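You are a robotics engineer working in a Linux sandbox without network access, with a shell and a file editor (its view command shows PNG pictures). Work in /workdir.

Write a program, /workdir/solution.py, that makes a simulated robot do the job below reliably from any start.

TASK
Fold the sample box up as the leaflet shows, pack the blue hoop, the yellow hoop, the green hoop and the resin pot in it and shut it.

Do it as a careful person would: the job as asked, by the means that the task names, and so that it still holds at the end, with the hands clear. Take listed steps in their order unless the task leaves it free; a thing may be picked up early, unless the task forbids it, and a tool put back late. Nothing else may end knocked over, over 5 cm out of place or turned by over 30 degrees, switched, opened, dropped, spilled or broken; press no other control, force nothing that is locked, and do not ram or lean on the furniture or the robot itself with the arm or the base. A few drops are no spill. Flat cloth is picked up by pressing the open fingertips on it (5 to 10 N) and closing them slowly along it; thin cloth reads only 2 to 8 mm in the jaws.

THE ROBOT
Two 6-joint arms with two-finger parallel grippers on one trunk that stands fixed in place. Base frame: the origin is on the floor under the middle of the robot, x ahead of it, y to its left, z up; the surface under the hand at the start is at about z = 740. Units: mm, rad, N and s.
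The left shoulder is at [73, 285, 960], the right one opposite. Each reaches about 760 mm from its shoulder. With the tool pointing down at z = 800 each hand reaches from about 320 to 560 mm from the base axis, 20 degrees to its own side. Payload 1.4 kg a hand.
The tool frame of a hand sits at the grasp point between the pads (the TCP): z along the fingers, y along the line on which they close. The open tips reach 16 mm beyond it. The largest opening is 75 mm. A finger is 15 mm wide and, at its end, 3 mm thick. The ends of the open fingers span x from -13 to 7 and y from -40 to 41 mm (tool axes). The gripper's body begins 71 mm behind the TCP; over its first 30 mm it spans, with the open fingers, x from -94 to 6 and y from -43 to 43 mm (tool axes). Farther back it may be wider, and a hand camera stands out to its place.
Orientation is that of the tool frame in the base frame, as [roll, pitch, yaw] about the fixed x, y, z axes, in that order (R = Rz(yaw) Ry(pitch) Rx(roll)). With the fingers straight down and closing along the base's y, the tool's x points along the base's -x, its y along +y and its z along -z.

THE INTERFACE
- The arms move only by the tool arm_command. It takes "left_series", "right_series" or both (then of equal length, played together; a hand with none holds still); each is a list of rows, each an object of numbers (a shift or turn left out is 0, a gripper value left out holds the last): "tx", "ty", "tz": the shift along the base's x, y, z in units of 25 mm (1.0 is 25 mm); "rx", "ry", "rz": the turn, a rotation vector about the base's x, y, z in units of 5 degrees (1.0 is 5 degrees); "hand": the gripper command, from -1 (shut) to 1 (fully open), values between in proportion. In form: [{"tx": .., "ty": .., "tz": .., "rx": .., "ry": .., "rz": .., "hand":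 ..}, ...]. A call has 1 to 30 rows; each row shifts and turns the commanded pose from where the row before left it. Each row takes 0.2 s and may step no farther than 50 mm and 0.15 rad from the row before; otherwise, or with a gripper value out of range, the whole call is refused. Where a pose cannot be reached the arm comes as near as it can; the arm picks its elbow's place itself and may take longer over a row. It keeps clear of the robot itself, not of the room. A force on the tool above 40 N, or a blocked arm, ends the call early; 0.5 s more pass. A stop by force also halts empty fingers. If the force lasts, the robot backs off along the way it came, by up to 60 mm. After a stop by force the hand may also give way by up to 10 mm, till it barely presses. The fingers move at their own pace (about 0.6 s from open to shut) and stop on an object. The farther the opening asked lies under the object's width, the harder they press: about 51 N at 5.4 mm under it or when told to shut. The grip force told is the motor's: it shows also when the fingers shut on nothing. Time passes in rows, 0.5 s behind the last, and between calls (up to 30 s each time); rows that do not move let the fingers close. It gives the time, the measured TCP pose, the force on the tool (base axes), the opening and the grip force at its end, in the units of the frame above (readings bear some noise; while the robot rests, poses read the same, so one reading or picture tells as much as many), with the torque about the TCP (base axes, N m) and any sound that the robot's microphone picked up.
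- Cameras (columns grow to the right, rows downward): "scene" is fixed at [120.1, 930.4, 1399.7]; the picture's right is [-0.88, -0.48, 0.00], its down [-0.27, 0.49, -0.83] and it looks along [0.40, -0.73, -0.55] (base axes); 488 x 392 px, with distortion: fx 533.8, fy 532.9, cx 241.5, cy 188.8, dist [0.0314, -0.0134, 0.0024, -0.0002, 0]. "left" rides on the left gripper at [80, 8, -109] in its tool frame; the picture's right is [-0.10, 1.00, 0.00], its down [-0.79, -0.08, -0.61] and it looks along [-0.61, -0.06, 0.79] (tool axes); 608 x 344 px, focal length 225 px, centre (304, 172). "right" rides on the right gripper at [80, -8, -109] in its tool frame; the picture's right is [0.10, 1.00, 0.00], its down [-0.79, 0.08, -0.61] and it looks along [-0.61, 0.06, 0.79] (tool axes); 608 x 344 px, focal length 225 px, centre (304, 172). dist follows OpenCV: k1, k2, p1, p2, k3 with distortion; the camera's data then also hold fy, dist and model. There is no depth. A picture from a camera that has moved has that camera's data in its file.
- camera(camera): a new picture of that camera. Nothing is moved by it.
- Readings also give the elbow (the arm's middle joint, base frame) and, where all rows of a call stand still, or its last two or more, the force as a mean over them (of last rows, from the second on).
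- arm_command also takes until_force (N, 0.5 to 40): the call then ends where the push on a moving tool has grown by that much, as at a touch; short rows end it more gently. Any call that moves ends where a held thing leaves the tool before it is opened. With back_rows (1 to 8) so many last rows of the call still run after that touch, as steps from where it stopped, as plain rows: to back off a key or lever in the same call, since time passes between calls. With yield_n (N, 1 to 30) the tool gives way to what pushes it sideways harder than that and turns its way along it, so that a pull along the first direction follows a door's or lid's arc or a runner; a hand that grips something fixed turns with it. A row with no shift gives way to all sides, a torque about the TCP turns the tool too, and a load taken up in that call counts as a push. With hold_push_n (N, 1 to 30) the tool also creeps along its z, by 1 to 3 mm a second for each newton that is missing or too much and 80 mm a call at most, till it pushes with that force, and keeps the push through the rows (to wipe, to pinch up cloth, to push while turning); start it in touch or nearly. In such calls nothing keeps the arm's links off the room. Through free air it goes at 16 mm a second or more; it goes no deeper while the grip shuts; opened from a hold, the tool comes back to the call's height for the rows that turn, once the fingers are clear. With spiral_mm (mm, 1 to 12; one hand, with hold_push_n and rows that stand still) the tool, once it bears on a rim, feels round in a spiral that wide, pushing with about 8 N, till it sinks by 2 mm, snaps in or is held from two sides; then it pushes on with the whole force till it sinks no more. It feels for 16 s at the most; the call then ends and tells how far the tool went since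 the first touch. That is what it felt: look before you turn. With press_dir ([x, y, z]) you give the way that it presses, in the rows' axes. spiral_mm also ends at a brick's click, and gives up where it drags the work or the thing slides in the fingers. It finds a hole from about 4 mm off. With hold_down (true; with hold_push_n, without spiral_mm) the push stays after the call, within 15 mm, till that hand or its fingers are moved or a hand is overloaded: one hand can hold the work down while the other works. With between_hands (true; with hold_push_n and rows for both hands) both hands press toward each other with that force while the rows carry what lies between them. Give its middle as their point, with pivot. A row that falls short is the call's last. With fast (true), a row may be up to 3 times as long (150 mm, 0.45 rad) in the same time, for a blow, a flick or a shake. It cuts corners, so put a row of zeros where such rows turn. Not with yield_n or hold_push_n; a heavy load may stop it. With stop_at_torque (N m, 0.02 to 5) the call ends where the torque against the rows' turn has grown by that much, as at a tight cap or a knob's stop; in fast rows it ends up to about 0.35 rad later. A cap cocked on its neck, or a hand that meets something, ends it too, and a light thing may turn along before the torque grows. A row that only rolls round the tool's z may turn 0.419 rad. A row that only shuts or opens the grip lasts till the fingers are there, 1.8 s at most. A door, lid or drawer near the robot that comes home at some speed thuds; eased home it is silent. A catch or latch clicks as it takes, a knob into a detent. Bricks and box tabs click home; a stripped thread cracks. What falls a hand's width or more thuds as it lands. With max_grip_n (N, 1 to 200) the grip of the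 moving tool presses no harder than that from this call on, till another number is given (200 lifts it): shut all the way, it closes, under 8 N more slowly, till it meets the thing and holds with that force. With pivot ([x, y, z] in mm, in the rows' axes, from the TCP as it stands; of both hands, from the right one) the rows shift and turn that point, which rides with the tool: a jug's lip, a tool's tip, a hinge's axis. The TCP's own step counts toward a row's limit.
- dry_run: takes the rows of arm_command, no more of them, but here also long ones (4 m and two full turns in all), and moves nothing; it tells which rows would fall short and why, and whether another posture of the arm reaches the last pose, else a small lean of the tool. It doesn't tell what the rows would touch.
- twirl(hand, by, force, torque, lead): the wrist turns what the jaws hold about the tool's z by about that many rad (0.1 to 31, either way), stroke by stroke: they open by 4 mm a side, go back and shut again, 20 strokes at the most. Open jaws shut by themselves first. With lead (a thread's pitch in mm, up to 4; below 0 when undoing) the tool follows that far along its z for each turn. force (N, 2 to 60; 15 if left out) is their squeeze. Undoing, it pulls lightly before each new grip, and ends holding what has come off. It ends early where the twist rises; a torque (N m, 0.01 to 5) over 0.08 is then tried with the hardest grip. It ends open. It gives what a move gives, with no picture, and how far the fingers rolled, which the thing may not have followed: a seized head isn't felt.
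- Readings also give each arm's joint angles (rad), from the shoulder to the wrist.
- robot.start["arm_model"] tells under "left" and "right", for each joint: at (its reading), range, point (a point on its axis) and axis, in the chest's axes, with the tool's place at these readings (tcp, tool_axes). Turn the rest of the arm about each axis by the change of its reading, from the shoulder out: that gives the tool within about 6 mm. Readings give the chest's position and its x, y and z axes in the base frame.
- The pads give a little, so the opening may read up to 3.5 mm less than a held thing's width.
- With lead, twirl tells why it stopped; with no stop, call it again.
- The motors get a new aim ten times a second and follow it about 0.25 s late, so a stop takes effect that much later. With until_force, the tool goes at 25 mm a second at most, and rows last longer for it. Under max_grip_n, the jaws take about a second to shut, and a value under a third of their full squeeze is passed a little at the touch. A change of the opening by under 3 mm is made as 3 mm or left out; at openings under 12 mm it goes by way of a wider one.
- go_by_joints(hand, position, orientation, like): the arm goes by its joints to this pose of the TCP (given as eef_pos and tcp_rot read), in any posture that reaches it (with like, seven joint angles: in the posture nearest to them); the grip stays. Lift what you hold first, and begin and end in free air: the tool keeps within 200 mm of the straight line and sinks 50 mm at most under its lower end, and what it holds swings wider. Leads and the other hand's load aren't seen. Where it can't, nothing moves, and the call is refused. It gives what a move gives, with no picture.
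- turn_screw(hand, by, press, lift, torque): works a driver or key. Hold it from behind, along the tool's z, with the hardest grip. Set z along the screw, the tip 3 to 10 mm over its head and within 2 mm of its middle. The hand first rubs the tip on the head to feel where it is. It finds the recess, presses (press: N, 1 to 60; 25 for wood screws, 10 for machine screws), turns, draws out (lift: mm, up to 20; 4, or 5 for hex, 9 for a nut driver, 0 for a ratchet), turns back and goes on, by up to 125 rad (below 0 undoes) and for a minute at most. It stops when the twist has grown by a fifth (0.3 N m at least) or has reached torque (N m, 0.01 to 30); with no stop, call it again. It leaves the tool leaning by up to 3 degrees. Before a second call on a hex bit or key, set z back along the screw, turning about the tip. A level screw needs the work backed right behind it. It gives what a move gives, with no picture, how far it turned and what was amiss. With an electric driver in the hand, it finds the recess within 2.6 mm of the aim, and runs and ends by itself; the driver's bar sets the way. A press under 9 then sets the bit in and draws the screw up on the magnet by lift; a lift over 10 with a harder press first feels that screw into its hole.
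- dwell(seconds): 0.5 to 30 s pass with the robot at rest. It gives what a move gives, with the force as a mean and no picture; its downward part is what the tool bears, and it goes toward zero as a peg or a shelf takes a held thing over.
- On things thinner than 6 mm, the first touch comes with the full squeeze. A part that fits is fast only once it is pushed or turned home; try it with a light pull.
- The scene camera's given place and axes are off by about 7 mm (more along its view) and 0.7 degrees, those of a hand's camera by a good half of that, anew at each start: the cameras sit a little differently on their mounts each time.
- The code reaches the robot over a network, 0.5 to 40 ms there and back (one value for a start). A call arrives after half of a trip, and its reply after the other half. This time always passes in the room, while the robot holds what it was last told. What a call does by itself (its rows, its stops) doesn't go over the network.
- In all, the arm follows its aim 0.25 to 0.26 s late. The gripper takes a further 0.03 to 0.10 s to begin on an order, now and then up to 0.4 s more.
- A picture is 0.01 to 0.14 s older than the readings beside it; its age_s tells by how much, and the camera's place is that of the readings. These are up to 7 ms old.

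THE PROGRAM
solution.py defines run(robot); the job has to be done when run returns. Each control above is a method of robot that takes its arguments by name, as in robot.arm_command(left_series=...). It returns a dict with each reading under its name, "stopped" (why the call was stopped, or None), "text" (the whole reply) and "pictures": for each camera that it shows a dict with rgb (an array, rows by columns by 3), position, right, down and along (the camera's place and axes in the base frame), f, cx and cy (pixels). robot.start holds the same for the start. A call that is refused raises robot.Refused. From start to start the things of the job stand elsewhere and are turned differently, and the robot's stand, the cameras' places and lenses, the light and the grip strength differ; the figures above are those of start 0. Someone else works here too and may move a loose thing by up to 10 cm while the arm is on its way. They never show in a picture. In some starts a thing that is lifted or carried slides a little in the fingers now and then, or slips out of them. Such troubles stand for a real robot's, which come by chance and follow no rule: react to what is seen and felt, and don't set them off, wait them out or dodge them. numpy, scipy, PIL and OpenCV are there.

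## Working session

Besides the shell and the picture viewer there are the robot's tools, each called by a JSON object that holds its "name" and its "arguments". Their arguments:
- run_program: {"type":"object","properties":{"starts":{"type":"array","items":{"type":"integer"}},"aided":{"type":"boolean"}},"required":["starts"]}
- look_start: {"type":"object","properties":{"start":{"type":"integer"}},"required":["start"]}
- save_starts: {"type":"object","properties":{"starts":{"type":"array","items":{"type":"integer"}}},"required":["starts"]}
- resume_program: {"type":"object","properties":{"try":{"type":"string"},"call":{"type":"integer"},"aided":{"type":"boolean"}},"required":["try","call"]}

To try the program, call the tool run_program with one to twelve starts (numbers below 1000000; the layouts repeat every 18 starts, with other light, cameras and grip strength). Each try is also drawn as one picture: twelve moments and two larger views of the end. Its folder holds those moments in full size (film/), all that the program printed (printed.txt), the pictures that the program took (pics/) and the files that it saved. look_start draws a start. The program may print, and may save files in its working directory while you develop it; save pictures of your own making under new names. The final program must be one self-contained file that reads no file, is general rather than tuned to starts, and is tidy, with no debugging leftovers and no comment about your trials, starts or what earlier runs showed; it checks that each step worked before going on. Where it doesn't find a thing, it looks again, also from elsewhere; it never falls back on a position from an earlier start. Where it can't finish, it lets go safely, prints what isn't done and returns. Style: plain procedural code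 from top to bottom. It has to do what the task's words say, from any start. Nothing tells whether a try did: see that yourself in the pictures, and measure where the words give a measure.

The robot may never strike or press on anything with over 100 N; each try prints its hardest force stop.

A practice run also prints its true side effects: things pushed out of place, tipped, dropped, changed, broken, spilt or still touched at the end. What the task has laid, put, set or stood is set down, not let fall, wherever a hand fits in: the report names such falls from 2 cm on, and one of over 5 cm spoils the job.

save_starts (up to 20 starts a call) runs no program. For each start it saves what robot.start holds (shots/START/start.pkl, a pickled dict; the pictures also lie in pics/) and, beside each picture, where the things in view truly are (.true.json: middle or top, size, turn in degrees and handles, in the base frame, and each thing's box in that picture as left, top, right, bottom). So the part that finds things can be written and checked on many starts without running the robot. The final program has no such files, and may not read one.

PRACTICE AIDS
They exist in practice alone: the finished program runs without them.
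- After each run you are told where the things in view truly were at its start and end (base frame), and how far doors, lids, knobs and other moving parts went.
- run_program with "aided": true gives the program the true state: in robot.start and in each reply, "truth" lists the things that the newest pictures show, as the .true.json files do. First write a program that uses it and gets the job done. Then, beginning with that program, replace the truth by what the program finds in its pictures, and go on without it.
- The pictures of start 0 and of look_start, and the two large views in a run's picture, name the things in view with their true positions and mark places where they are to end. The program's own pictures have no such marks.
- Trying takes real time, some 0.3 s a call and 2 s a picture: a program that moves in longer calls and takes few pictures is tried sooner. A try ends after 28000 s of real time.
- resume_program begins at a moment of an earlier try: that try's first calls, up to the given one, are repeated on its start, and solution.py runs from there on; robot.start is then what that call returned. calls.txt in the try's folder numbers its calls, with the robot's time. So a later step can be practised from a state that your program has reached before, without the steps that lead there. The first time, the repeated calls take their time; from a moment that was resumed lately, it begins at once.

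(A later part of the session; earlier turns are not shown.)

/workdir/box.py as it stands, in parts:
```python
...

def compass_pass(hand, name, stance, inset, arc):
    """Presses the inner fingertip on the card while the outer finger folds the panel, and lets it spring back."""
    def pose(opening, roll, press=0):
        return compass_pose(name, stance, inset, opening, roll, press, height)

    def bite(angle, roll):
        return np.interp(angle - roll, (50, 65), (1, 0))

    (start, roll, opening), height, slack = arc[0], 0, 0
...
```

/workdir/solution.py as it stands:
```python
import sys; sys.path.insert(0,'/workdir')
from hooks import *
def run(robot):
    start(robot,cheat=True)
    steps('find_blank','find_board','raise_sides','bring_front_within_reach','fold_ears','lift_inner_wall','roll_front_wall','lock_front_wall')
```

```bash
cd /workdir; sed -n 135,176p prim2.py; grep -n "twist_ear\|sweep_ear" runs/067_start0/log.txt | head -30 | cut -c1-260
```

```text
def hinge(side,end,sa):
    """ear: hinge foot, hinge direction, flat direction, inward direction"""
    up=A(0,side*np.cos(sa*D),np.sin(sa*D)); return A(end*65.7,side*86.5,1.4),up,A(end,0,0),A(0,-side*np.sin(sa*D),np.cos(sa*D))
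def earname(side,end): return f"{'left' if side>0 else 'right'} {'back' if end>0 else 'front'} ear"
def blade(s):
    """corners of the finger on +y, at its tip and s farther up, from the middle of its tip"""
    return A(*[(x,y,-t) for t in (0,s) for x in (-4.5-.95*t,4) for y in (-1,1+.2*t)])
def twistway(side,end,s,lam,b0,b1):
    out=[]
    for b in np.linspace(b0,b1,9):
        O,up,f,n=hinge(side,end,np.interp(b,(-5,20),(90,84))); d=f*np.cos(b*D)+n*np.sin(b*D); m=s*np.cross(up,d)
        R=ex(np.cross(-up,d)*lam*D)@np.array([np.cross(m,-up),m,-up]).T; out.append((O+22*up+d*(38+.3*lam-5*(R[:,0]@d)*-1),R))
    return out
def twistplan(h,side,end,b0,avoid=()):
    opts=[(s,lam,b0,b1) for s in (1,-1) for lam in range(-20,31,5) for b1 in (60,70,80,90)]; ways=[twistway(side,end,*o)[::4] for o in opts]
    i,X,c=best(h,A(*[[w[0] for w in x] for x in ways]),A(*[[w[1] for w in x] for x in ways]),A(*[abs(o[1])*.3+(90-o[3])*.4 for o in opts]),avoid,50); print('twist',opts[i],S['pick'])
    return twistway(side,end,*opts[i]),X
def twist(h,way):
    P,R=way[0]; goto(h,P-R[:,2]*45,R,50); look(h,False)
    go(h,[(P-R[:,2]*40,R),(P,R)],free=True,step=15); print(setopen(h,0,max_grip_n=25)[h+'_opening'])
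    go(h,way[1:5],step=5,say=True); go(h,way[5:],step=5,say=True)
    go(h,way[-2:-5:-1],step=8); P,R=aim(h); setopen(h,40,max_grip_n=200); go(h,[(P+UP*55,R)],say=True)
def earway(side,end,s,lam,r=38,hh=30):
    def point(b,o,back=0):
        O,up,f,n=hinge(side,end,np.interp(b,(20,60,120,165),(84,78,80,91)) if back>=0 else 91); R=ex(np.cross(-up,[1,0,0])*lam*D)@np.array([np.cross(s*n,-up),s*n,-up]).T
        pts=(blade(15/np.cos(lam*D))*[1,s,1])@R.T; pts-=np.outer(pts@up,up)
        d=f*np.cos(b*D)+n*np.sin(b*D); m=n*np.cos(b*D)-f*np.sin(b*D)
        w=np.exp(pts@(m-.5*d*(b<45))/2); mid=w@pts/w.sum()
        return O+hh*up+r*d-mid-m*(1.4+back+((pts-mid)@m).max())-n*(o/2+1),R,(back==0)*(m*b/50*(b<=120)-f*(b>120)*3*np.sin(b*D)),o
    return point
def earplan(h,side,end,avoid=()):
    opts=[(s,lam) for s in (1,-1) for lam in range(-10,36,5)]
    ways=[[earway(side,end,*o)(b,56) for b in (0,0,90,160)] for o in opts]; P=A(*[[w[0] for w in x] for x in ways]); R=A(*[[w[1] for w in x] for x in ways]); P[:,0,2]=75
    i,X,c=best(h,P,R,A(*[abs(lam-(24 if end<0 else 10))*.5 for s,lam in opts]),avoid,56); print('ear',opts[i],S['pick'])
    return earway(side,end,*opts[i]),X
def ear(h,point):
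    P,R=point(0,56,3)[:2]
    goto(h,P-R[:,2]*40,R,56); look(h,False)
    go(h,[(P-R[:,2]*35,R),(P,R)],free=True,step=15)
    go(h,[point(b,56) for b in range(15,106,15)],step=5,say=True)
    go(h,[point(b,o) for b,o in ((120,45),(135,36),(150,27),(165,17),(172,12))],step=4,say=True)
    go(h,[point(b,o,-.1) for b,o in ((150,25),(135,33),(120,39),(100,44),(70,44))]+[(point(70,44,-.1)[0]+UP*45,R)],step=6)
162:CHOOSE twist_ear:1038<fold_ears:1079 4 left (1, 15, 90)
164:175 304s twist_ear:1044<fold_ears:1079 L 4 [103.3  88.9  23.4] e [-0.4  1.9  0.2] F [-3. -1.  1.] o49.6 g0 | lbe=-4 lfe=-4 ls=80 rbe=-10 rfe=-10 rs=82 
165:176 308s grip:206<twist_ear:1045 L 1 [103.3  88.9  23.4] e [ 2.8  2.3 -0.2] F [-2. -0.  0.] o2.4 g26 | lbe=-4 lfe=-4 ls=90 rbe=-10 rfe=-10 rs=82 
166:177 314s twist_ear:1046<fold_ears:1079 L 30 [80.6 54.4 26.9] e [-0.1 -0.2 -0.2] F [-3. -0.  1.] o2.4 g26 | bw=-1 lbe=44 lfe=-4 ls=85 rbe=-10 rfe=-10 rs=82 
167:178 315s twist_ear:1046<fold_ears:1079 L 3 [87.3 58.1 26.5] e [ 0.9  0.2 -0.7] F [-3.  1.  1.] o2.4 g26 | bw=-1 lbe=32 lfe=-4 ls=85 rbe=-10 rfe=-10 rs=82 
168:179 316s grip:206<twist_ear:1047 L 1 [87.3 58.1 26.5] e [ 5.3  0.8 -0.8] F [-2.  0. -0.] o40.4 g0 | lbe=29 lfe=-4 ls=80 rbe=-10 rfe=-10 rs=82 
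169:180 317s twist_ear:1048<fold_ears:1079 L 3 [87.3 58.1 81.5] e [ 1.8  0.4 -1.9] F [ 1.  0. -0.] o40.4 g0 | lbe=29 lfe=-4 ls=80 rbe=-10 rfe=-10 rs=82 
172:CHOOSE sweep_ear:1058<fold_ears:1079 8 left (-1, 25)
174:184 326s sweep_ear:1063<fold_ears:1079 L 5 [113.9 127.1  27.3] e [-0.9 -0.1 -0.3] F [-4. -2.  0.] o56.4 g0 | fw=1 lbe=29 lfe=-4 ls=80 rbe=-10 rfe=-10 rs=82 
175:185 330s sweep_ear:1064<fold_ears:1079 L 15 [68.3 84.6 32.3] e [-7.9  0.6 -3.8] F [ 2.  1. -1.] o56.4 g0 | fw=1 lbe=36 lfe=-4 ls=81 rbe=-10 rfe=-10 rs=82 
176:186 333s sweep_ear:1065<fold_ears:1079 L 12 [32.2 84.4 31.4] e [-1.3 -1.  -2.1] F [ 1.  1. -1.] o11.6 g0 | lbe=29 lfe=-4 ls=80 rbe=-10 rfe=-10 rs=82 
177:187 336s sweep_ear:1069<fold_ears:1079 L 14 [91.  76.7 31.2] e [-1.5 -0.3 -1.6] F [-1.  0.  0.] o42.4 g0 | lbe=29 lfe=-4 ls=80 rbe=-10 rfe=-10 rs=82 
178:188 337s sweep_ear:1070<fold_ears:1079 L 4 [91.  76.7 76.2] e [ 1.  -1.2 -0.9] F [ 1. -0. -0.] o42.4 g0 | lbe=29 lfe=-4 ls=80 rbe=-10 rfe=-10 rs=82 
181:CHOOSE sweep_ear:1058<fold_ears:1079 0 left (-1, 10)
183:192 346s sweep_ear:1063<fold_ears:1079 L 4 [109.7 126.9  27.3] e [-1.  -1.1 -0. ] F [-1. -0.  0.] o56.4 g0 | lbe=29 lfe=-4 ls=80 rbe=-10 rfe=-10 rs=82 
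184:193 349s sweep_ear:1064<fold_ears:1079 L 15 [64.1 84.3 32.3] e [-7.3  1.9 -3. ] F [ 3.  0. -1.] o56.4 g0 | lbe=35 lfe=-4 ls=80 rbe=-10 rfe=-10 rs=82 
185:194 352s sweep_ear:1065<fold_ears:1079 L 11 [30.1 84.6 31.4] e [-1.6 -0.2 -1.3] F [ 2.  1. -1.] o11.8 g0 | lbe=29 lfe=-4 ls=80 rbe=-10 rfe=-10 rs=82 
186:195 355s sweep_ear:1069<fold_ears:1079 L 13 [87.1 76.2 31.2] e [-1.5  2.1 -1. ] F [-3. -1. -0.] o42.6 g0 | lbe=29 lfe=-4 ls=80 rbe=-10 rfe=-10 rs=82 
187:196 356s sweep_ear:1070<fold_ears:1079 L 4 [87.1 76.2 76.2] e [ 1.1  0.3 -1.2] F [ 1. -1. -0.] o42.6 g0 | lbe=29 lfe=-4 ls=80 rbe=-10 rfe=-10 rs=82 
190:CHOOSE sweep_ear:1058<fold_ears:1079 0 left (-1, 10)
192:200 364s sweep_ear:1063<fold_ears:1079 L 4 [109.7 126.9  27.3] e [-0.4 -1.7  0.2] F [-0.  0.  0.] o55.6 g0 | lbe=29 lfe=-4 ls=80 rbe=-10 rfe=-10 rs=82 
193:201 368s sweep_ear:1064<fold_ears:1079 L 15 [64.1 84.3 32.3] e [-7.2  2.1 -1.5] F [ 2.  0. -1.] o55.6 g0 | lbe=32 lfe=-4 ls=80 rbe=-10 rfe=-10 rs=82 
194:202 370s sweep_ear:1065<fold_ears:1079 L 11 [30.1 84.6 31.4] e [-1.1  0.7 -0.3] F [ 2.  0. -2.] o11.6 g0 | lbe=29 lfe=-4 ls=80 rbe=-10 rfe=-10 rs=82 
195:203 374s sweep_ear:1069<fold_ears:1079 L 13 [87.1 76.2 31.2] e [-0.6  3.1 -0.4] F [-2. -0.  0.] o42.4 g0 | lbe=29 lfe=-4 ls=80 rbe=-10 rfe=-10 rs=82 
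196:204 375s sweep_ear:1070<fold_ears:1079 L 4 [87.1 76.2 76.2] e [ 1.2  1.  -0.4] F [ 1. -0. -1.] o42.4 g0 | lbe=29 lfe=-4 ls=80 rbe=-10 rfe=-10 rs=82 
199:CHOOSE sweep_ear:1058<fold_ears:1079 0 left (-1, 10)
201:208 382s sweep_ear:1063<fold_ears:1079 L 4 [109.7 126.9  27.3] e [ 2.   1.3 -0.9] F [-1.  0.  1.] o56.4 g0 | lbe=29 lfe=-4 ls=80 rbe=-10 rfe=-10 rs=82 
202:209 386s sweep_ear:1064<fold_ears:1079 L 15 [64.1 84.3 32.3] e [-4.4  1.4 -0.8] F [ 3.  1. -1.] o56.4 g0 | lbe=87 lfe=-4 ls=84 rbe=-10 rfe=-10 rs=82 
203:210 388s sweep_ear:1065<fold_ears:1079 L 11 [30.1 84.6 31.4] e [15.7  5.3  1.1] F [ 5.  3. -1.] o11.6 g0 | lbe=97 lfe=-4 ls=92 rbe=-10 rfe=-10 rs=82 
204:211 391s sweep_ear:1069<fold_ears:1079 L 13 [87.1 76.2 31.2] e [-0.2  0.5 -0.1] F [-1. -0.  1.] o45.2 g0 | lbe=51 lfe=-4 ls=80 rbe=-10 rfe=-10 rs=82 
```

```bash
cd /workdir; ls runs/040* runs/039*; cat runs/040*/printed.txt | head -70 | cut -c1-220; ls old
```

```text
runs/039_start0:
calls.txt
film
film.png
left.pkl
pics
printed.txt
right.pkl
solution.py

runs/040_start0:
calls.txt
film
film.png
lifted.pkl
pics
printed.txt
solution.py
straddle.pkl
turned.pkl
wall.pkl
twist (1, 20, -25, 90) r cost 6 m 0.22 gap 77 z [18. -8.] cam 155
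ear (1, 20) r cost 5 m 0.27 gap 77 z [20.  6.] cam 178
hold [-35.   50.    2.8] l cost 0 m 0.62 gap 30 z [11. 10.] cam -140
2.4
211 r aim [ 98.8 -67.8  25.5] err [-1.9  1.4  1.3] F [ 2.4 -0.1  4. ] o 2.4 27.5  | lbe=86 lfe=86 ls=72 rbe=31 rfe=87 rs=84 397 52 741 -82 0
TEXT 212 right hand out of reach, approached as far as the arm can: row 10 (row 10: the arm would meet the other arm; short by 3.0 mm and 0.087 rad)
212 r aim [ 65.7 -49.7  27.4] err [9.8 0.6 1.5] F [-0.8  0.   0.1] o 2.4 26.5  | lbe=86 lfe=86 ls=72 rbe=73 rfe=87 rs=84 397 52 741 -82 0
215 r aim [ 92.6 -60.3  81.3] err [-3.1 -1.1 -1.3] F [-0.7  0.7 -0.8] o 40.4 0.1  | lbe=86 lfe=86 ls=72 rbe=33 rfe=87 rs=85 397 52 741 -82 0
219 r aim [ 66.8 -84.5  32.3] err [-2.5 -0.9 -2.6] F [4.2 0.6 0.2] o 56.4 0.1  | lbe=86 lfe=86 ls=72 rbe=110 rfe=87 rs=88 397 52 741 -82 0
220 r aim [ 31.4 -84.4  31.4] err [ 1.3  0.9 -0.5] F [ 2.1  1.4 -1. ] o 12.8 0.4  | lbe=86 lfe=86 ls=72 rbe=167 rfe=87 rs=87 397 52 741 -82 0
| lbe=86 ls=72 rbe=88 rfe=87 rs=87 396 52 742 -82 0
sweep l cost 4 m 0.78 gap 65 z [  8. -24.] cam -178
hold [  0.  -50.    2.8] r cost 0 m 0.39 gap 33 z [-3. 15.] cam -80
| lbe=86 lfe=86 ls=80 rfe=87 rs=87 396 52 742 -82 0
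carry [ 0.  87.5 29.4] l cost 1 m 0.16 gap 77 z [ 0. -0.] cam 180
pinch 2.8
| lbe=86 lfe=86 ls=80 rbe=88 rfe=87 rs=87 374 69 742 -16 0
SAVED turned call 250
lift l cost 0 m 0.42 gap 45 z [  2. -15.] cam 89
lifted 64.8 47.6 roll -44.0 None | iw=7 lbe=86 lfe=85 ls=80 rbe=87 rfe=94 rs=92 wt=4 377 69 741 -17 0
| iw=7 lbe=86 lfe=85 ls=80 rbe=87 rfe=87 rs=91 wt=4 386 74 742 -16 0
SAVED lifted call 264
wall (1, 0) r cost 0 m 0.34 gap 61 z [24.  0.] cam 90
hold [40.  25.   2.8] l cost 16 m 0.75 gap 24 z [ -3. -15.] cam 121
273 r aim [-134.8   -0.    39.7] err [-23.3  -2.6  -8.6] F [-13.4  -3.1   5.5] o 0.0 39.4  | iw=24 lbe=86 lfe=85 ls=80 rbe=87 rfe=87 rs=91 wt=17 386 74 741 -16 0
274 r aim [-115.8   -0.    67.1] err [-0.  -4.2 -0.7] F [-3.8  0.8  1. ] o 62.0 0.0  | fw=39 iw=71 lbe=86 lfe=85 ls=80 rbe=87 rfe=87 rs=90 wt=20 386 74 741 -16 0
275 r aim [-89.4   0.   59.9] err [-5.4 -4.   0. ] F [-3.5  0.9  3.9] o 62.0 0.1  | fw=50 iw=92 lbe=86 lfe=88 ls=80 rbe=87 rfe=87 rs=90 wt=20 386 74 741 -16 0
276 r aim [-84.8  -0.   50.8] err [-6.2 -3.9  1.5] F [-2.8 -0.8  7.2] o 61.8 0.1  | fw=52 iw=102 lbe=86 lfe=94 ls=89 rbe=87 rfe=87 rs=90 wt=20 386 74 741 -16 0
277 r aim [-59.7   0.   48.8] err [-24.7  -3.    4.3] F [-8.4 -1.5 10.5] o 56.4 0.1  | fw=55 iw=102 lbe=86 lfe=109 ls=90 rbe=87 rfe=102 rs=90 wt=20 386 74 741 -16 0
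278 r aim [-56.7  -0.   36.7] err [-20.6  -2.   13.6] F [-5.5 -5.7 26.1] o 44.0 0.0  | fw=57 iw=103 lbe=86 lfe=116 ls=90 rbe=87 rfe=110 rs=90 wt=19 386 74 741 -16 0
279 r aim [-57.5  -0.   27.3] err [-17.6  -0.1  16.6] F [-4.7 -5.4 31.5] o 34.2 0.0  | fw=58 iw=104 lbe=86 lfe=120 ls=90 rbe=87 rfe=114 rs=90 wt=18 386 74 741 -16 0
280 r aim [-63.2  -0.   18. ] err [-5.8 -0.3 23. ] F [-2.5 -5.5 36.4] o 19.0 1.2  | fw=58 iw=104 lbe=86 lfe=122 ls=90 rbe=87 rfe=115 rs=91 wt=18 386 74 741 -16 0
SAVED straddle call 282
18.6
| fw=58 iw=104 lbe=86 lfe=119 ls=90 rbe=87 rfe=112 rs=91 wt=18 386 74 741 -17 0
TEXT 284 stopped in row 3 (right hand): the force on the tool passed its limit at 43 N (the readings are from after the stop); the commanded pose is now the measured one
284 r aim [-63.2  -0.   12. ] err [-2.6 -3.4 37.3] F [ 0.6 -2.9 14.8] o 16.4 3.1 stopped in row 3 (right hand): the force on the tool passed its limit at 43 N (the re | fw=58 iw=104 lbe=86 lfe=117 ls=90 rbe=87 rfe=110 rs
| fw=31 iw=61 lbe=86 lfe=86 ls=80 rbe=87 rfe=87 rs=91 wt=8 386 74 741 -17 0
SAVED wall call 288
```

```bash
cd /workdir; cat runs/039_start0/solution.py; cat runs/039_start0/printed.txt | cut -c1-220 | head -50; cat runs/032*/solution.py;  cat runs/032*/printed.txt | cut -c1-220 | head -30
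```

```text
import sys; sys.path.insert(0,'/workdir')
from prim2 import *
def run(robot):
    init(robot,state='/workdir/runs/037_start0/sides.pkl')
    for h,g in (('right',-1),('left',1)):
        o=OTHER[h]; park(o)
        for end in (-1,1):
            tw,X=twistplan(h,g,end,-25); pt,Y=earplan(h,g,end)
            goto(h,tw[0][0],tw[0][1],z=90)
            hold(o,*holdplan(o,[(-end*35,-g*v) for v in (30,50)],[X,Y]))
            twist(h,tw); ear(h,pt); letgo(o); look(h)
        save(h)
twist (-1, 5, -25, 80) r cost 6 m 0.16 gap 77 z [-5. -2.] cam -155
ear (1, 20) r cost 4 m 0.70 gap 14 z [20.  6.] cam 178
hold [35.  50.   2.8] l cost 0 m 0.56 gap 31 z [  7. -13.] cam 120
2.4
110 r aim [-105.2  -68.4   25.4] err [ 0.8 -0.7 -2. ] F [ 2.7  0.3 -0.2] o 2.4 25.8  | lbe=-19 lfe=-19 ls=79 rfe=27 rs=85 402 51 741 -82 0
111 r aim [-73.4 -45.2  27.9] err [-1.6 -1.7 -2.3] F [ 1.2  1.9 -1.1] o 2.4 25.8  | lbe=-19 lfe=-19 ls=79 rfe=79 rs=84 402 51 741 -82 0
114 r aim [-99.5 -60.   81.3] err [ 1.2 -2.  -2. ] F [ 0.9 -0.2 -1. ] o 40.4 0.1  | lbe=-19 lfe=-19 ls=79 rfe=38 rs=85 402 51 741 -82 0
118 r aim [-70.7 -84.6  32.3] err [ 5.1 -0.1  1.3] F [-2.1  0.5  0. ] o 56.4 0.2  | lbe=-19 lfe=-19 ls=79 rfe=110 rs=87 402 51 741 -82 0
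119 r aim [-33.9 -84.3  31.4] err [-0.2  1.   0.5] F [-1.7 -1.2  0.8] o 11.8 0.2  | lbe=-19 lfe=-19 ls=79 rbe=-38 rfe=168 rs=90 402 51 741 -82 0
| lbe=-19 lfe=-19 ls=79 rfe=87 rs=82 401 52 742 -82 0
twist (1, 20, -25, 90) r cost 6 m 0.20 gap 77 z [18. -8.] cam 155
ear (1, 20) r cost 5 m 0.25 gap 77 z [20.  6.] cam 178
TEXT 125 right hand out of reach, approached as far as the arm can: row 11 (row 11: the arm would meet the other arm; short by 6.0 mm and 0.017 rad)
hold [-35.   50.    2.8] l cost 0 m 0.63 gap 30 z [11. 10.] cam -140
TEXT 126 left hand out of reach, approached as far as the arm can: row 1 (row 1: the arm would meet the other arm; short by 5.0 mm and 0.052 rad)
TEXT 127 left hand out of reach, approached as far as the arm can: row 1 (row 1: the arm would meet the other arm; short by 2.0 mm and 0.105 rad)
TEXT 128 left hand out of reach, approached as far as the arm can: row 1 (row 1: the arm would meet the other arm; short by 2.0 mm and 0.07 rad)
TEXT 129 left hand out of reach, approached as far as the arm can: row 2 (row 2: the arm would meet the other arm; short by 1.0 mm and 0.087 rad)
TEXT 130 right hand out of reach, approached as far as the arm can: row 1 (row 1: the arm would meet the other arm; short by 11.0 mm and 0.052 rad)
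TEXT 132 right hand out of reach, approached as far as the arm can: row 1 (row 1: the arm would meet the other arm; short by 15.0 mm and 0.052 rad)
0.0
TEXT 134 right hand out of reach, approached as far as the arm can: row 1 (row 1: the arm would meet the other arm; short by 7.0 mm and 0.017 rad)
134 r aim [ 98.8 -67.8  25.5] err [-81.5 -11.2  77.8] F [-0.1 -0.5  0.6] o 0.0 32.2  | lbe=-19 lfe=-19 ls=79 rbe=-38 rfe=87 rs=82 401 52 742 -82 0
TEXT 135 right hand out of reach, approached as far as the arm can: row 1 (row 1: the arm would meet the other arm; short by 8.0 mm and 0.07 rad)
135 r aim [ 65.7 -49.7  27.4] err [-48.4 -29.3  75.9] F [0.5 0.9 0.4] o 0.0 32.6  | lbe=-19 lfe=-19 ls=79 rbe=-38 rfe=87 rs=82 401 52 742 -82 0
TEXT 136 right hand out of reach, approached as far as the arm can: row 1 (row 1: the arm would meet the other arm; short by 8.0 mm and 0.105 rad)
138 r aim [ 17.2 -78.7 158.3] err [ 1.2  1.5 -1.4] F [-0.2 -0.5 -0.6] o 40.0 0.1  | lbe=-19 lfe=-19 ls=79 rbe=-38 rfe=87 rs=82 401 52 742 -82 0
142 r aim [ 66.8 -84.5  32.3] err [-7.7 -4.1 -5.3] F [ 1.6  0.7 -1.5] o 56.0 0.1  | lbe=-19 lfe=-19 ls=79 rbe=-38 rfe=87 rs=82 401 52 742 -82 0
143 r aim [ 31.4 -84.4  31.4] err [ 0.3 -0.5 -2.2] F [ 2.3  0.3 -0.7] o 11.0 0.1  | lbe=-19 lfe=-19 ls=79 rbe=-38 rfe=87 rs=83 400 55 742 -82 0
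| lbe=-19 lfe=-19 ls=79 rbe=-38 rfe=87 rs=83 400 55 742 -82 0
SAVED right call 147
twist (-1, 0, -25, 70) l cost 8 m 0.19 gap 42 z [ 0. -0.] cam 155
ear (-1, 5) l cost 10 m 0.68 gap 17 z [ 5. -6.] cam -179
hold [ 35.  -50.    2.8] r cost 0 m 0.29 gap 43 z [14.  5.] cam -160
2.4
160 l aim [-105.4   72.4   25. ] err [-0.4  2.2 -0.7] F [ 0.6  0.9 -0.6] o 2.4 25.6  | lfe=21 ls=85 rbe=-38 rfe=87 rs=83 400 55 741 -82 0
161 l aim [-80.4  48.6  27.5] err [-2.9  2.5 -1.1] F [ 0.4  2.8 -2.8] o 2.4 26.6  | lfe=69 ls=85 rbe=-38 rfe=87 rs=83 400 55 741 -82 0
164 l aim [-101.2   64.7   80.8] err [-1.2 -4.7  1.2] F [ 0.   0.1 -0.6] o 40.4 0.1  | lfe=33 ls=80 rbe=-38 rfe=87 rs=83 400 55 741 -82 0
168 l aim [-75.1  84.6  32.3] err [ 3.9 -0.3 -0. ] F [-2.9  0.4 -0.5] o 56.4 0.1  | lfe=110 ls=86 rbe=-38 rfe=87 rs=83 400 55 741 -82 0
169 l aim [-37.2  84.1  31.4] err [-4.2  0.5 -0.2] F [-2.4  2.1 -0.1] o 12.4 0.1  | lbe=-19 lfe=168 ls=90 rbe=-38 rfe=87 rs=83 400 55 741 -82 0
| lbe=-19 lfe=86 ls=75 rbe=-38 rfe=87 rs=83 399 54 742 -82 0
twist (1, 0, -25, 90) l cost 0 m 0.27 gap 77 z [ 0. -0.] cam -155
ear (-1, 10) l cost 0 m 0.44 gap 77 z [10. -6.] cam -179
hold [-35.  -50.    2.8] r cost 11 m 0.42 gap 27 z [14. -5.] cam 119
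2.4
184 l aim [93.5 71.2 25.1] err [-3.3  1.8  0.4] F [ 1.6 -0.3  1.2] o 2.4 25.8  | lbe=33 lfe=86 ls=84 rfe=87 rs=82 399 55 741 -82 0
185 l aim [65.7 56.  26.7] err [-0.7  3.1  0.4] F [ 1.2 -1.5  0.9] o 2.4 25.9  | lbe=90 lfe=86 ls=84 rfe=87 rs=82 399 55 741 -82 0
188 l aim [88.3 64.8 80.8] err [-1.  -0.9 -2. ] F [ 0.2 -0.1 -1.1] o 40.4 0.0  | lbe=44 lfe=86 ls=80 rbe=-38 rfe=87 rs=82 399 55 741 -82 0
192 l aim [64.1 84.3 32.3] err [-3.8  1.2 -2. ] F [ 2.3 -0.4 -1.3] o 56.4 0.1  | lbe=110 lfe=86 ls=81 rfe=87 rs=82 399 55 741 -82 0
193 l aim [30.1 84.6 31.4] err [ 2.8 -0.5 -0.4] F [ 1.7 -0.3  0.1] o 10.8 0.4  | lbe=169 lfe=86 ls=89 rbe=-38 rfe=87 rs=82 399 55 741 -82 0
import sys; sys.path.insert(0,'/workdir')
from prim2 import *
def run(robot):
    init(robot,state='/workdir/runs/031_start0/slid.pkl')
    for h,g in (('right',-1),('left',1)):
        o=OTHER[h]
        plans=[earplan(h,g,end) for end in (-1,1)]
        goto(h,(0,g*150),earway(g,-1,*plans[0][0])(0,56)[1],z=90)
        hold(o,*holdplan(o,[(u,-g*50) for u in (-20,20)],[X for _,X in plans]))
        for end,(R,_) in zip((-1,1),plans):
            ear(h,g,end,R); look(h)
        letgo(o); save(h)
ear (1, 25) r cost 0 m 0.58 gap 20 z [25. 18.] cam 171
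ear (1, 15) r cost 2 m 0.27 gap 76 z [15. 19.] cam 175
hold [-20.   50.    2.8] l cost 0 m 0.68 gap 63 z [14. -5.] cam 160
75 r aim [-102.5 -106.    26.2] err [ 0.2 -0.9  0.9] F [-2.3 -1.7 -0.3] o 56.2 0.1  | lbe=-1 lfe=-1 ls=68 rbe=-1 rfe=24 rs=85 403 51 741 -82 0
76 r aim [-67.8 -85.4  33.7] err [8.4 1.  4.8] F [-1.   0.8  0.7] o 56.4 0.4  | lbe=-1 lfe=-1 ls=68 rbe=-1 rfe=111 rs=64 403 51 741 -82 0
77 r aim [-27.  -94.5  30.4] err [-2.   0.7 -0.1] F [-2.8 -1.9  0.2] o 12.4 0.3  | lbe=-1 lfe=-1 ls=68 rbe=-1 rfe=169 rs=69 403 51 741 -82 0
| lbe=-1 lfe=-1 ls=68 rbe=-1 rfe=89 rs=62 403 51 741 -82 0
83 r aim [  99.7 -105.2   26.5] err [-0.8  0.3 -2.6] F [ 4.4  0.3 -0.7] o 56.4 0.0  | lbe=-1 lfe=-1 ls=68 rbe=25 rfe=89 rs=84 403 51 741 -82 0
84 r aim [ 64.4 -85.7  33.6] err [-8.1 -3.1 -5.8] F [ 3.4  1.6 -0.5] o 56.6 0.0  | lbe=-1 lfe=-1 ls=68 rbe=123 rfe=89 rs=81 403 51 741 -82 0
85 r aim [ 24.9 -94.6  30.4] err [-0.5  0.5 -2.4] F [ 1.8  0.5 -0.1] o 12.4 0.6  | lbe=-1 lfe=-1 ls=68 rbe=170 rfe=89 rs=68 403 51 741 -82 0
| lbe=-1 lfe=-1 ls=68 rbe=87 rfe=89 rs=63 403 51 741 -82 0
SAVED right call 89
ear (-1, 0) l cost 12 m 0.68 gap 24 z [  0. -20.] cam 180
ear (-1, 10) l cost 0 m 0.52 gap 77 z [ 10. -20.] cam -177
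hold [-20.  -50.    2.8] r cost 0 m 0.48 gap 44 z [11. 10.] cam -140
99 l aim [-107.9  107.6   25.6] err [1.8 1.5 0.1] F [-1.   3.  -1.3] o 55.6 0.1  | lbe=-1 lfe=17 ls=90 rbe=87 rfe=89 rs=63 402 51 741 -82 0
100 l aim [-74.9  84.4  34.1] err [-22.3  19.9  -3.1] F [-8.7  4.7 -0.4] o 55.2 0.0  | lbe=-1 lfe=28 ls=94 rbe=87 rfe=89 rs=63 404 51 741 -83 0
101 l aim [-30.6  94.   30.6] err [-10.9   1.9   0.9] F [-3.   2.   1.6] o 12.0 0.1  | lbe=-1 lfe=12 ls=95 rbe=87 rfe=89 rs=63 417 47 741 -88 0
| iw=1 lbe=-1 lfe=12 ls=68 rbe=87 rfe=89 rs=63 409 40 741 -83 0
107 l aim [ 98.7 104.9  26.6] err [-1.8 -0.5 -1.4] F [ 3.7  0.4 -1.5] o 56.4 0.0  | iw=1 lbe=33 lfe=12 ls=82 rbe=87 rfe=89 rs=63 409 40 741 -83 0
108 l aim [63.1 85.8 33.6] err [-7.7  2.8 -3.6] F [ 2.1 -0.4 -0.8] o 56.6 0.1  | iw=1 lbe=118 lfe=12 ls=80 rbe=87 rfe=89 rs=63 409 40 741 -83 0
109 l aim [24.2 94.7 30.3] err [ 3.8  0.8 -1.3] F [ 1.1 -0.4 -1.9] o 12.0 0.2  | iw=1 lbe=169 lfe=12 ls=68 rbe=87 rfe=89 rs=63 409 40 741 -83 0
| iw=1 lbe=90 lfe=12 ls=63 rbe=87 rfe=89 rs=63 409 40 741 -83 0
SAVED left call 113
```

```bash
cd /workdir; grep LOOK runs/067_start0/log.txt | tail -7 | cut -c1-200; python vis.py 067_start0 183 215
```

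```text
164 LOOK r observe:778<fold:909 True 180 1.00 [388.8  18.5   6.1] err [ 1.1 -1.7  0.3] lfe=0/-4 rs=83/83 rfe=-6/-10 rbe=-11/-10
173 LOOK l observe:778<carry:979 True 279 0.97 [416.8  66.6 -18.9] err [ 1.9 -0.5  0.3] lfe=0/-4
182 LOOK l observe:778<fold_ears:1081 True 210 1.00 [403.1 112.1 -42.6] err [ 2.1  0.9 -0.4] lfe=0/-4 lbe=32/29
190 LOOK l observe:778<fold_ears:1081 True 273 0.98 [347.7 114.5 -36.9] err [0.7 2.1 0.3] lfe=0/-4 lbe=30/29
198 LOOK l observe:778<fold_ears:1081 True 225 0.93 [294.3 105.9 -31.6] err [ 0.3  1.4 -0.4] lfe=0/-4 lbe=31/29
206 LOOK l observe:778<fold_ears:1081 True 192 0.94 [243.4  85.9 -24.2] err [-1.5 -0.8  0. ] lfe=0/-4 lbe=32/29
214 LOOK l observe:778<fold_ears:1081 True 183 0.99 [231.   97.1 -19.7] err [-3.  -1.7  0.5] lfe=0/-4 lbe=86/51Traceback (most recent call last):
  File "/workdir/vis.py", line 19, in <module>
    run=sorted(glob.glob(f'runs/{sys.argv[1]}*'))[0]; ims=[overlay(load(f'{run}/look{int(n):03d}.pkl'),1.5 if len(sys.argv)<5 else 1) for n in sys.argv[2:]]
                                                                   ~~~~^^^^^^^^^^^^^^^^^^^^^^^^^^^^^^^
  File "/workdir/vis.py", line 6, in load
    d=pickle.load(open(f,'rb')); b.state.clear(); b.state.update(pickle.loads(d['state']))
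                  ~~~~^^^^^^^^
FileNotFoundError: [Errno 2] No such file or directory: 'runs/067_start0/look183.pkl'
```

```bash
cd /workdir; python vis.py 067_start0 173 214
```

```text
True [279.   1.] [ 1.9 -0.5  0.3] left side=80/80 left back ear=-3/-4 right side=83/82 right front ear=-10/-10 right back ear=-11/-10
True [183.   1.] [-3.  -1.7  0.5] left side=79/80 left back ear=86/51 right side=82/82 right front ear=-9/-10 right back ear=-10/-10
```

View /workdir/v/a.png

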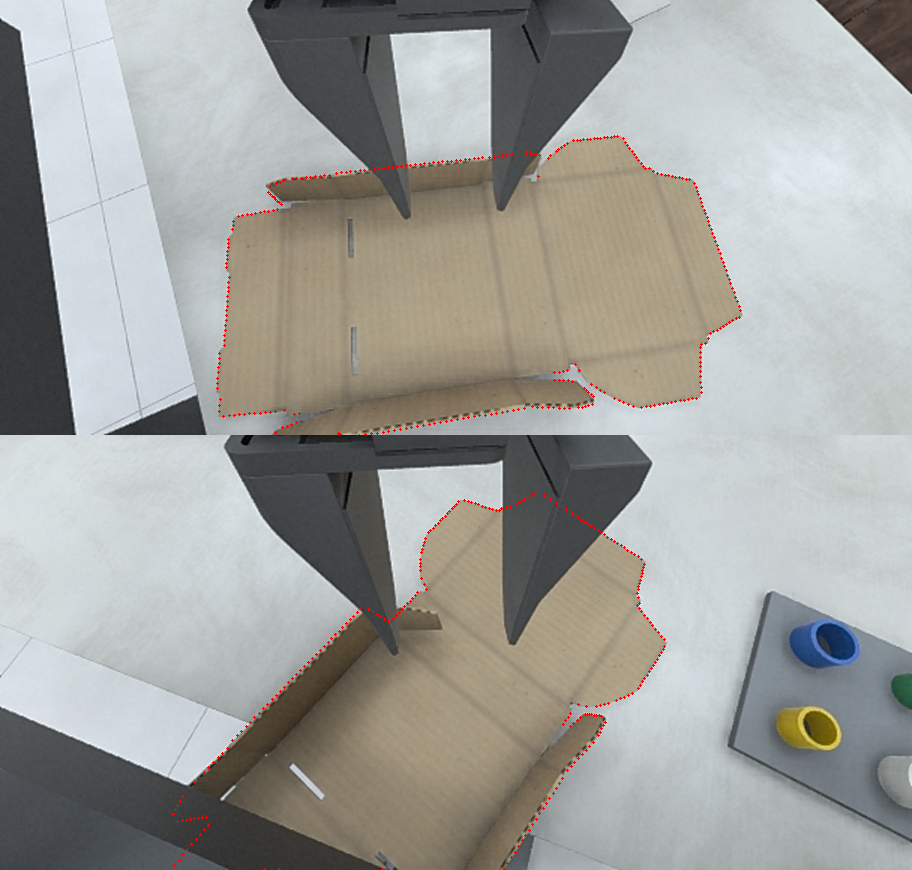

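```bash
cd /workdir; awk 'NR>=38 && NR<=100' runs/067_start0/log.txt | cut -c1-190 | sed 's/compass_pass/cp/; s/<fold:[0-9]*//'
```

```text
54 97s cp:886 R 5 [  3.8 103.6  14.8] e [-1.4  1.8 -5.9] F [-1. -1. 21.] o50.8 g9 | ls=28 
55 99s cp:886 R 5 [ 3.8 98.3 20.8] e [-0.3  5.5 -3.2] F [0. 0. 1.] o45.6 g0 | ls=17 stopped in row 5 (right hand): the held thing left the tool; the commanded pose is now 
56 102s cp:891 R 10 [  3.8 101.7  12.5] e [-0.6  2.6 -4.8] F [-1.  0. 16.] o47.6 g0 | ls=17 
57 105s cp:894 R 8 [-13.3  91.5  58.5] e [-1.4 -5.  -5.9] F [ 2.  2. -1.] o55.0 g0 | ls=17 
58 106s travel:294<hover:306 R 5 [  3.8  53.7 150. ] e [ 1.9 -0.9 -4.4] F [ 1.  1. -0.] o75.0 g0 | ls=17 
59 LOOK r observe:778 True 192 1.00 [392.2   6.8  10.4] err [ 2.5 -3.4 -0.4] ls=15/17
60 108s travel:294<cp:872 R 4 [-15.1 106.2  54.1] e [-2.5 -1.8 -0.1] F [-2. -2.  0.] o75.0 g0 | ls=17 
61 109s touch:319<cp:873 R 4 [  3.8 103.9  10.5] e [-0.7 -1.8 -0.4] F [-2. -3. -0.] o75.0 g0 | ls=17 
62 110s touch:320<cp:873 R 5 [  3.8 103.9  -3.5] e [0.3 0.4 6.8] F [-1. -0.  4.] o74.8 g0 | ls=17 
63 112s cp:876 R 4 [  3.8 103.9   3.2] e [-2.7  0.9 -3.7] F [-2. -2. 19.] o74.8 g0 | ls=17 
64 113s cp:878 R 1 [  3.8 100.8   3.4] e [-1.   2.2 -3.3] F [-2. -1. 14.] o68.8 g8 | ls=17 
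65 114s grip:206<cp:879 R 1 [  3.8 100.8   3.4] e [-1.   2.2 -3.3] F [-1. -1. 14.] o68.8 g9 | ls=17 
66 116s cp:886 R 7 [  3.8 100.2   7.2] e [-1.9  1.9 -4.8] F [-0.  1. 23.] o66.4 g12 | ls=27 
67 118s cp:886 R 5 [ 3.8 95.1 16.5] e [-2.1  0.  -6. ] F [-1. -1. 20.] o60.8 g6 | ls=53 
68 120s cp:886 R 5 [ 3.8 87.3 22.5] e [-3.6  0.1 -8. ] F [ 0.  4. 10.] o50.0 g3 | ls=70 
69 122s cp:891 R 9 [ 3.8 94.2 12.3] e [-1.7  3.8 -4. ] F [-1.  1. 13.] o57.2 g0 | ls=35 
70 124s cp:894 R 8 [-13.3  86.9  58.9] e [-0.7 -1.7 -2.5] F [ 2. -0. -1.] o65.4 g0 | ls=35 
71 126s travel:294<hover:306 R 5 [  3.8  53.7 150. ] e [ 1.8  1.5 -0.8] F [-0.  1. -1.] o75.0 g0 | ls=35 
72 LOOK r observe:778 True 185 1.00 [393.9  -2.   11.7] err [ 2.2 -3.2 -0.1] ls=34/35
73 127s travel:294<cp:872 R 3 [-15.1  99.6  54.1] e [-2.3 -1.2  1.5] F [-2. -2.  0.] o75.0 g0 | ls=35 
74 128s touch:319<cp:873 R 4 [ 3.8 97.3 10.5] e [-0.9 -0.8  0.1] F [-2. -2.  1.] o75.0 g0 | ls=35 
75 130s touch:320<cp:873 R 5 [ 3.8 97.3 -3.5] e [0.9 1.6 6.5] F [-2. -2.  2.] o74.8 g0 | ls=35 
76 131s cp:876 R 4 [ 3.8 97.3  3. ] e [-1.3  2.3 -3.6] F [-3. -4. 21.] o74.8 g0 | ls=35 
77 133s cp:878 R 1 [ 3.8 94.1  3.2] e [ 0.4  2.8 -3.1] F [ 1.  2. 16.] o66.0 g7 | ls=36 
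78 133s grip:206<cp:879 R 1 [ 3.8 94.1  3.2] e [ 0.3  2.7 -3.1] F [ 0.  2. 16.] o66.0 g6 | ls=36 
79 135s cp:886 R 7 [ 3.8 91.2  7.3] e [-0.2  3.2 -4.8] F [-0.  1. 21.] o61.8 g0 | ls=50 
80 138s cp:886 R 6 [ 3.8 81.6 15.9] e [-1.3  1.7 -6. ] F [-1. -2. 15.] o47.2 g1 | ls=87 
81 139s cp:886 R 6 [ 3.8 74.2 17.6] e [-1.8  0.4 -7.8] F [-2.  1. 15.] o38.0 g0 | ls=107 
82 141s cp:886 R 6 [ 3.8 67.  11.9] e [ -4.1  -0.2 -10.2] F [-0.  3. 17.] o18.4 g0 | ls=130 
83 145s cp:891 R 16 [ 3.8 83.4 14.9] e [-0.2  2.1 -4.6] F [-1. -1. 12.] o52.2 g0 | lbe=-1 lfe=-1 ls=74 
84 148s cp:894 R 8 [-13.3  69.7  60.1] e [ 0.6 -0.  -1.4] F [1. 2. 1.] o59.6 g0 | lbe=-1 lfe=-1 ls=68 
85 149s travel:294<hover:306 R 6 [  3.8  53.7 150. ] e [ 3.4  2.4 -0.9] F [-2. -2. -1.] o74.6 g0 | lbe=-1 lfe=-1 ls=68 
86 LOOK r observe:778 True 181 1.00 [392.6  -3.1  11.4] err [ 0.9 -2.3 -0.4] ls=69/68
87 150s travel:294<cp:872 R 3 [-15.1  71.8  57.8] e [-4.4 -4.8 -0.4] F [-0.  0.  0.] o74.6 g0 | lbe=-1 lfe=-1 ls=68 
88 152s touch:319<cp:873 R 4 [ 3.8 74.5 14.2] e [0.9 1.5 0.2] F [-2. -1.  0.] o74.6 g0 | lbe=-1 lfe=-1 ls=68 
89 154s touch:320<cp:873 R 5 [ 3.8 74.5  0.2] e [1.7 1.3 4.9] F [-1. -0.  4.] o74.6 g0 | lbe=-1 lfe=-1 ls=68 
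90 155s cp:876 R 4 [ 3.8 74.5  5.2] e [-0.3  0.4 -3.3] F [-1.  1. 21.] o74.4 g0 | lbe=-1 lfe=-1 ls=68 
91 157s cp:886 R 8 [ 3.8 68.9 17.7] e [-1.2 -0.4 -4.8] F [-3. -1. 24.] o70.0 g0 | lbe=-1 lfe=-1 ls=83 
92 159s cp:886 R 7 [ 3.8 58.5 20.7] e [-3.1 -0.6 -6.7] F [-1. -3. 20.] o53.6 g0 | lbe=-1 lfe=-1 ls=109 
93 161s cp:886 R 6 [ 3.8 51.1 15.6] e [-4.   1.8 -7.8] F [-3. -4. 26.] o36.0 g0 | lbe=-1 lfe=-1 ls=130 
94 162s cp:886 R 6 [ 3.8 45.7  9.1] e [-4.2  7.  -6. ] F [ 0. -0. 22.] o20.4 g6 | lbe=-18 lfe=-17 ls=145 
95 167s cp:891 R 22 [ 3.8 65.7 20.8] e [ 1.   2.7 -2.9] F [-1.  2.  8.] o67.0 g0 | lbe=-4 lfe=-4 ls=80 
96 170s cp:894 R 8 [-13.3  45.4  63.4] e [ 1.7  1.4 -0.9] F [ 2.  2. -1.] o75.0 g0 | lbe=-4 lfe=-4 ls=80 
97 172s travel:294<hover:306 R 8 [  3.8  53.7 150. ] e [5.  4.4 0.4] F [-2. -1.  0.] o75.0 g0 | lbe=-4 lfe=-4 ls=80 
98 LOOK r observe:778 True 178 1.00 [393.5  -5.   10.3] err [ 0.9  0.8 -0.5] ls=83/80 lfe=0/-4 lbe=-3/-4
CHOOSE fold:904<raise_sides:918 0 right (-1, 15, 0)
99 173s travel:294<hover:306 R 4 [  3.9 -53.8 150. ] e [-2.3 -2.4 -0.8] F [2. 1. 1.] o75.0 g0 | lbe=-4 lfe=-4 ls=80 
100 LOOK r observe:778 True 188 1.00 [394.1  -6.9  10.9] err [ 1.5 -1.1  0.1] lfe=0/-4 rs=-1/0
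101 175s travel:294<cp:872 R 5 [ -10.4 -114.2   55.4] e [-4.8 -1.1  0. ] F [ 2. -1. -2.] o65.0 g0 | lbe=-4 lfe=-4 ls=80 
102 176s touch:319<cp:873 R 4 [   3.9 -111.8   10.4] e [ 2.3  1.9 -0.5] F [-2. -0.  0.] o65.0 g0 | lbe=-4 lfe=-4 ls=80 
103 178s touch:320<cp:873 R 5 [   3.9 -111.8   -3.6] e [1.6 1.6 3.6] F [-2. -1.  0.] o65.0 g0 | lbe=-4 lfe=-4 ls=80 
104 180s cp:876 R 4 [   3.9 -111.8   -0. ] e [ 0.2 -0.3 -2.5] F [-1.  2. 22.] o64.8 g0 | lbe=-4 lfe=-4 ls=80 
105 181s cp:878 R 1 [   3.9 -108.3    0.2] e [-0.5 -2.3 -2.8] F [-3. -2. 22.] o52.8 g11 | lbe=-4 lfe=-4 ls=80 
106 182s grip:206<cp:879 R 1 [   3.9 -108.3    0.2] e [-0.5 -2.3 -2.9] F [-3. -2. 20.] o52.4 g10 | lbe=-4 lfe=-4 ls=80 
107 184s cp:886 R 7 [   3.9 -105.5    3.4] e [-1.1 -5.1 -3.6] F [-2. -3. 28.] o52.2 g8 | lbe=-4 lfe=-4 ls=80 rs=8 
108 186s cp:886 R 5 [   3.9 -103.1   11.2] e [-0.3 -3.9 -2.9] F [-1. -0. 24.] o49.6 g11 | lbe=-4 lfe=-4 ls=80 rs=27 
109 188s cp:886 R 5 [  3.9 -98.   17.1] e [-0.  -4.3 -2.9] F [ 2.  1. 20.] o45.2 g0 | lbe=-4 lfe=-4 ls=80 rs=17 
110 190s cp:891 R 8 [   3.9 -101.6    9. ] e [ 0.6 -6.  -0.9] F [ 1. -0. 15.] o45.8 g0 | lbe=-4 lfe=-4 ls=80 rs=17 
111 192s cp:894 R 8 [ -9.1 -91.   56.3] e [ 2.1 -0.4 -0.7] F [ 1. -1. -2.] o54.8 g0 | lbe=-4 lfe=-4 ls=80 rs=17 
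112 193s travel:294<hover:306 R 3 [  3.9 -53.8 150. ] e [ 5.   0.3 -0.6] F [ 0.  0. -0.] o74.8 g0 | lbe=-4 lfe=-4 ls=80 rs=17 
113 LOOK r observe:778 True 187 1.00 [395.8  -5.8   8.8] err [ 2.2 -1.9  0. ] lfe=0/-4 rs=14/17
114 195s travel:294<cp:872 R 5 [ -10.4 -106.4   55.2] e [-6.1 -2.5  0.3] F [ 2.  0. -1.] o74.8 g0 | lbe=-4 lfe=-4 ls=80 rs=17 
115 196s touch:319<cp:873 R 4 [   3.9 -104.    10.1] e [3.1 2.4 0.6] F [-2. -1. -0.] o74.8 g0 | lbe=-4 lfe=-4 ls=80 rs=17 
```

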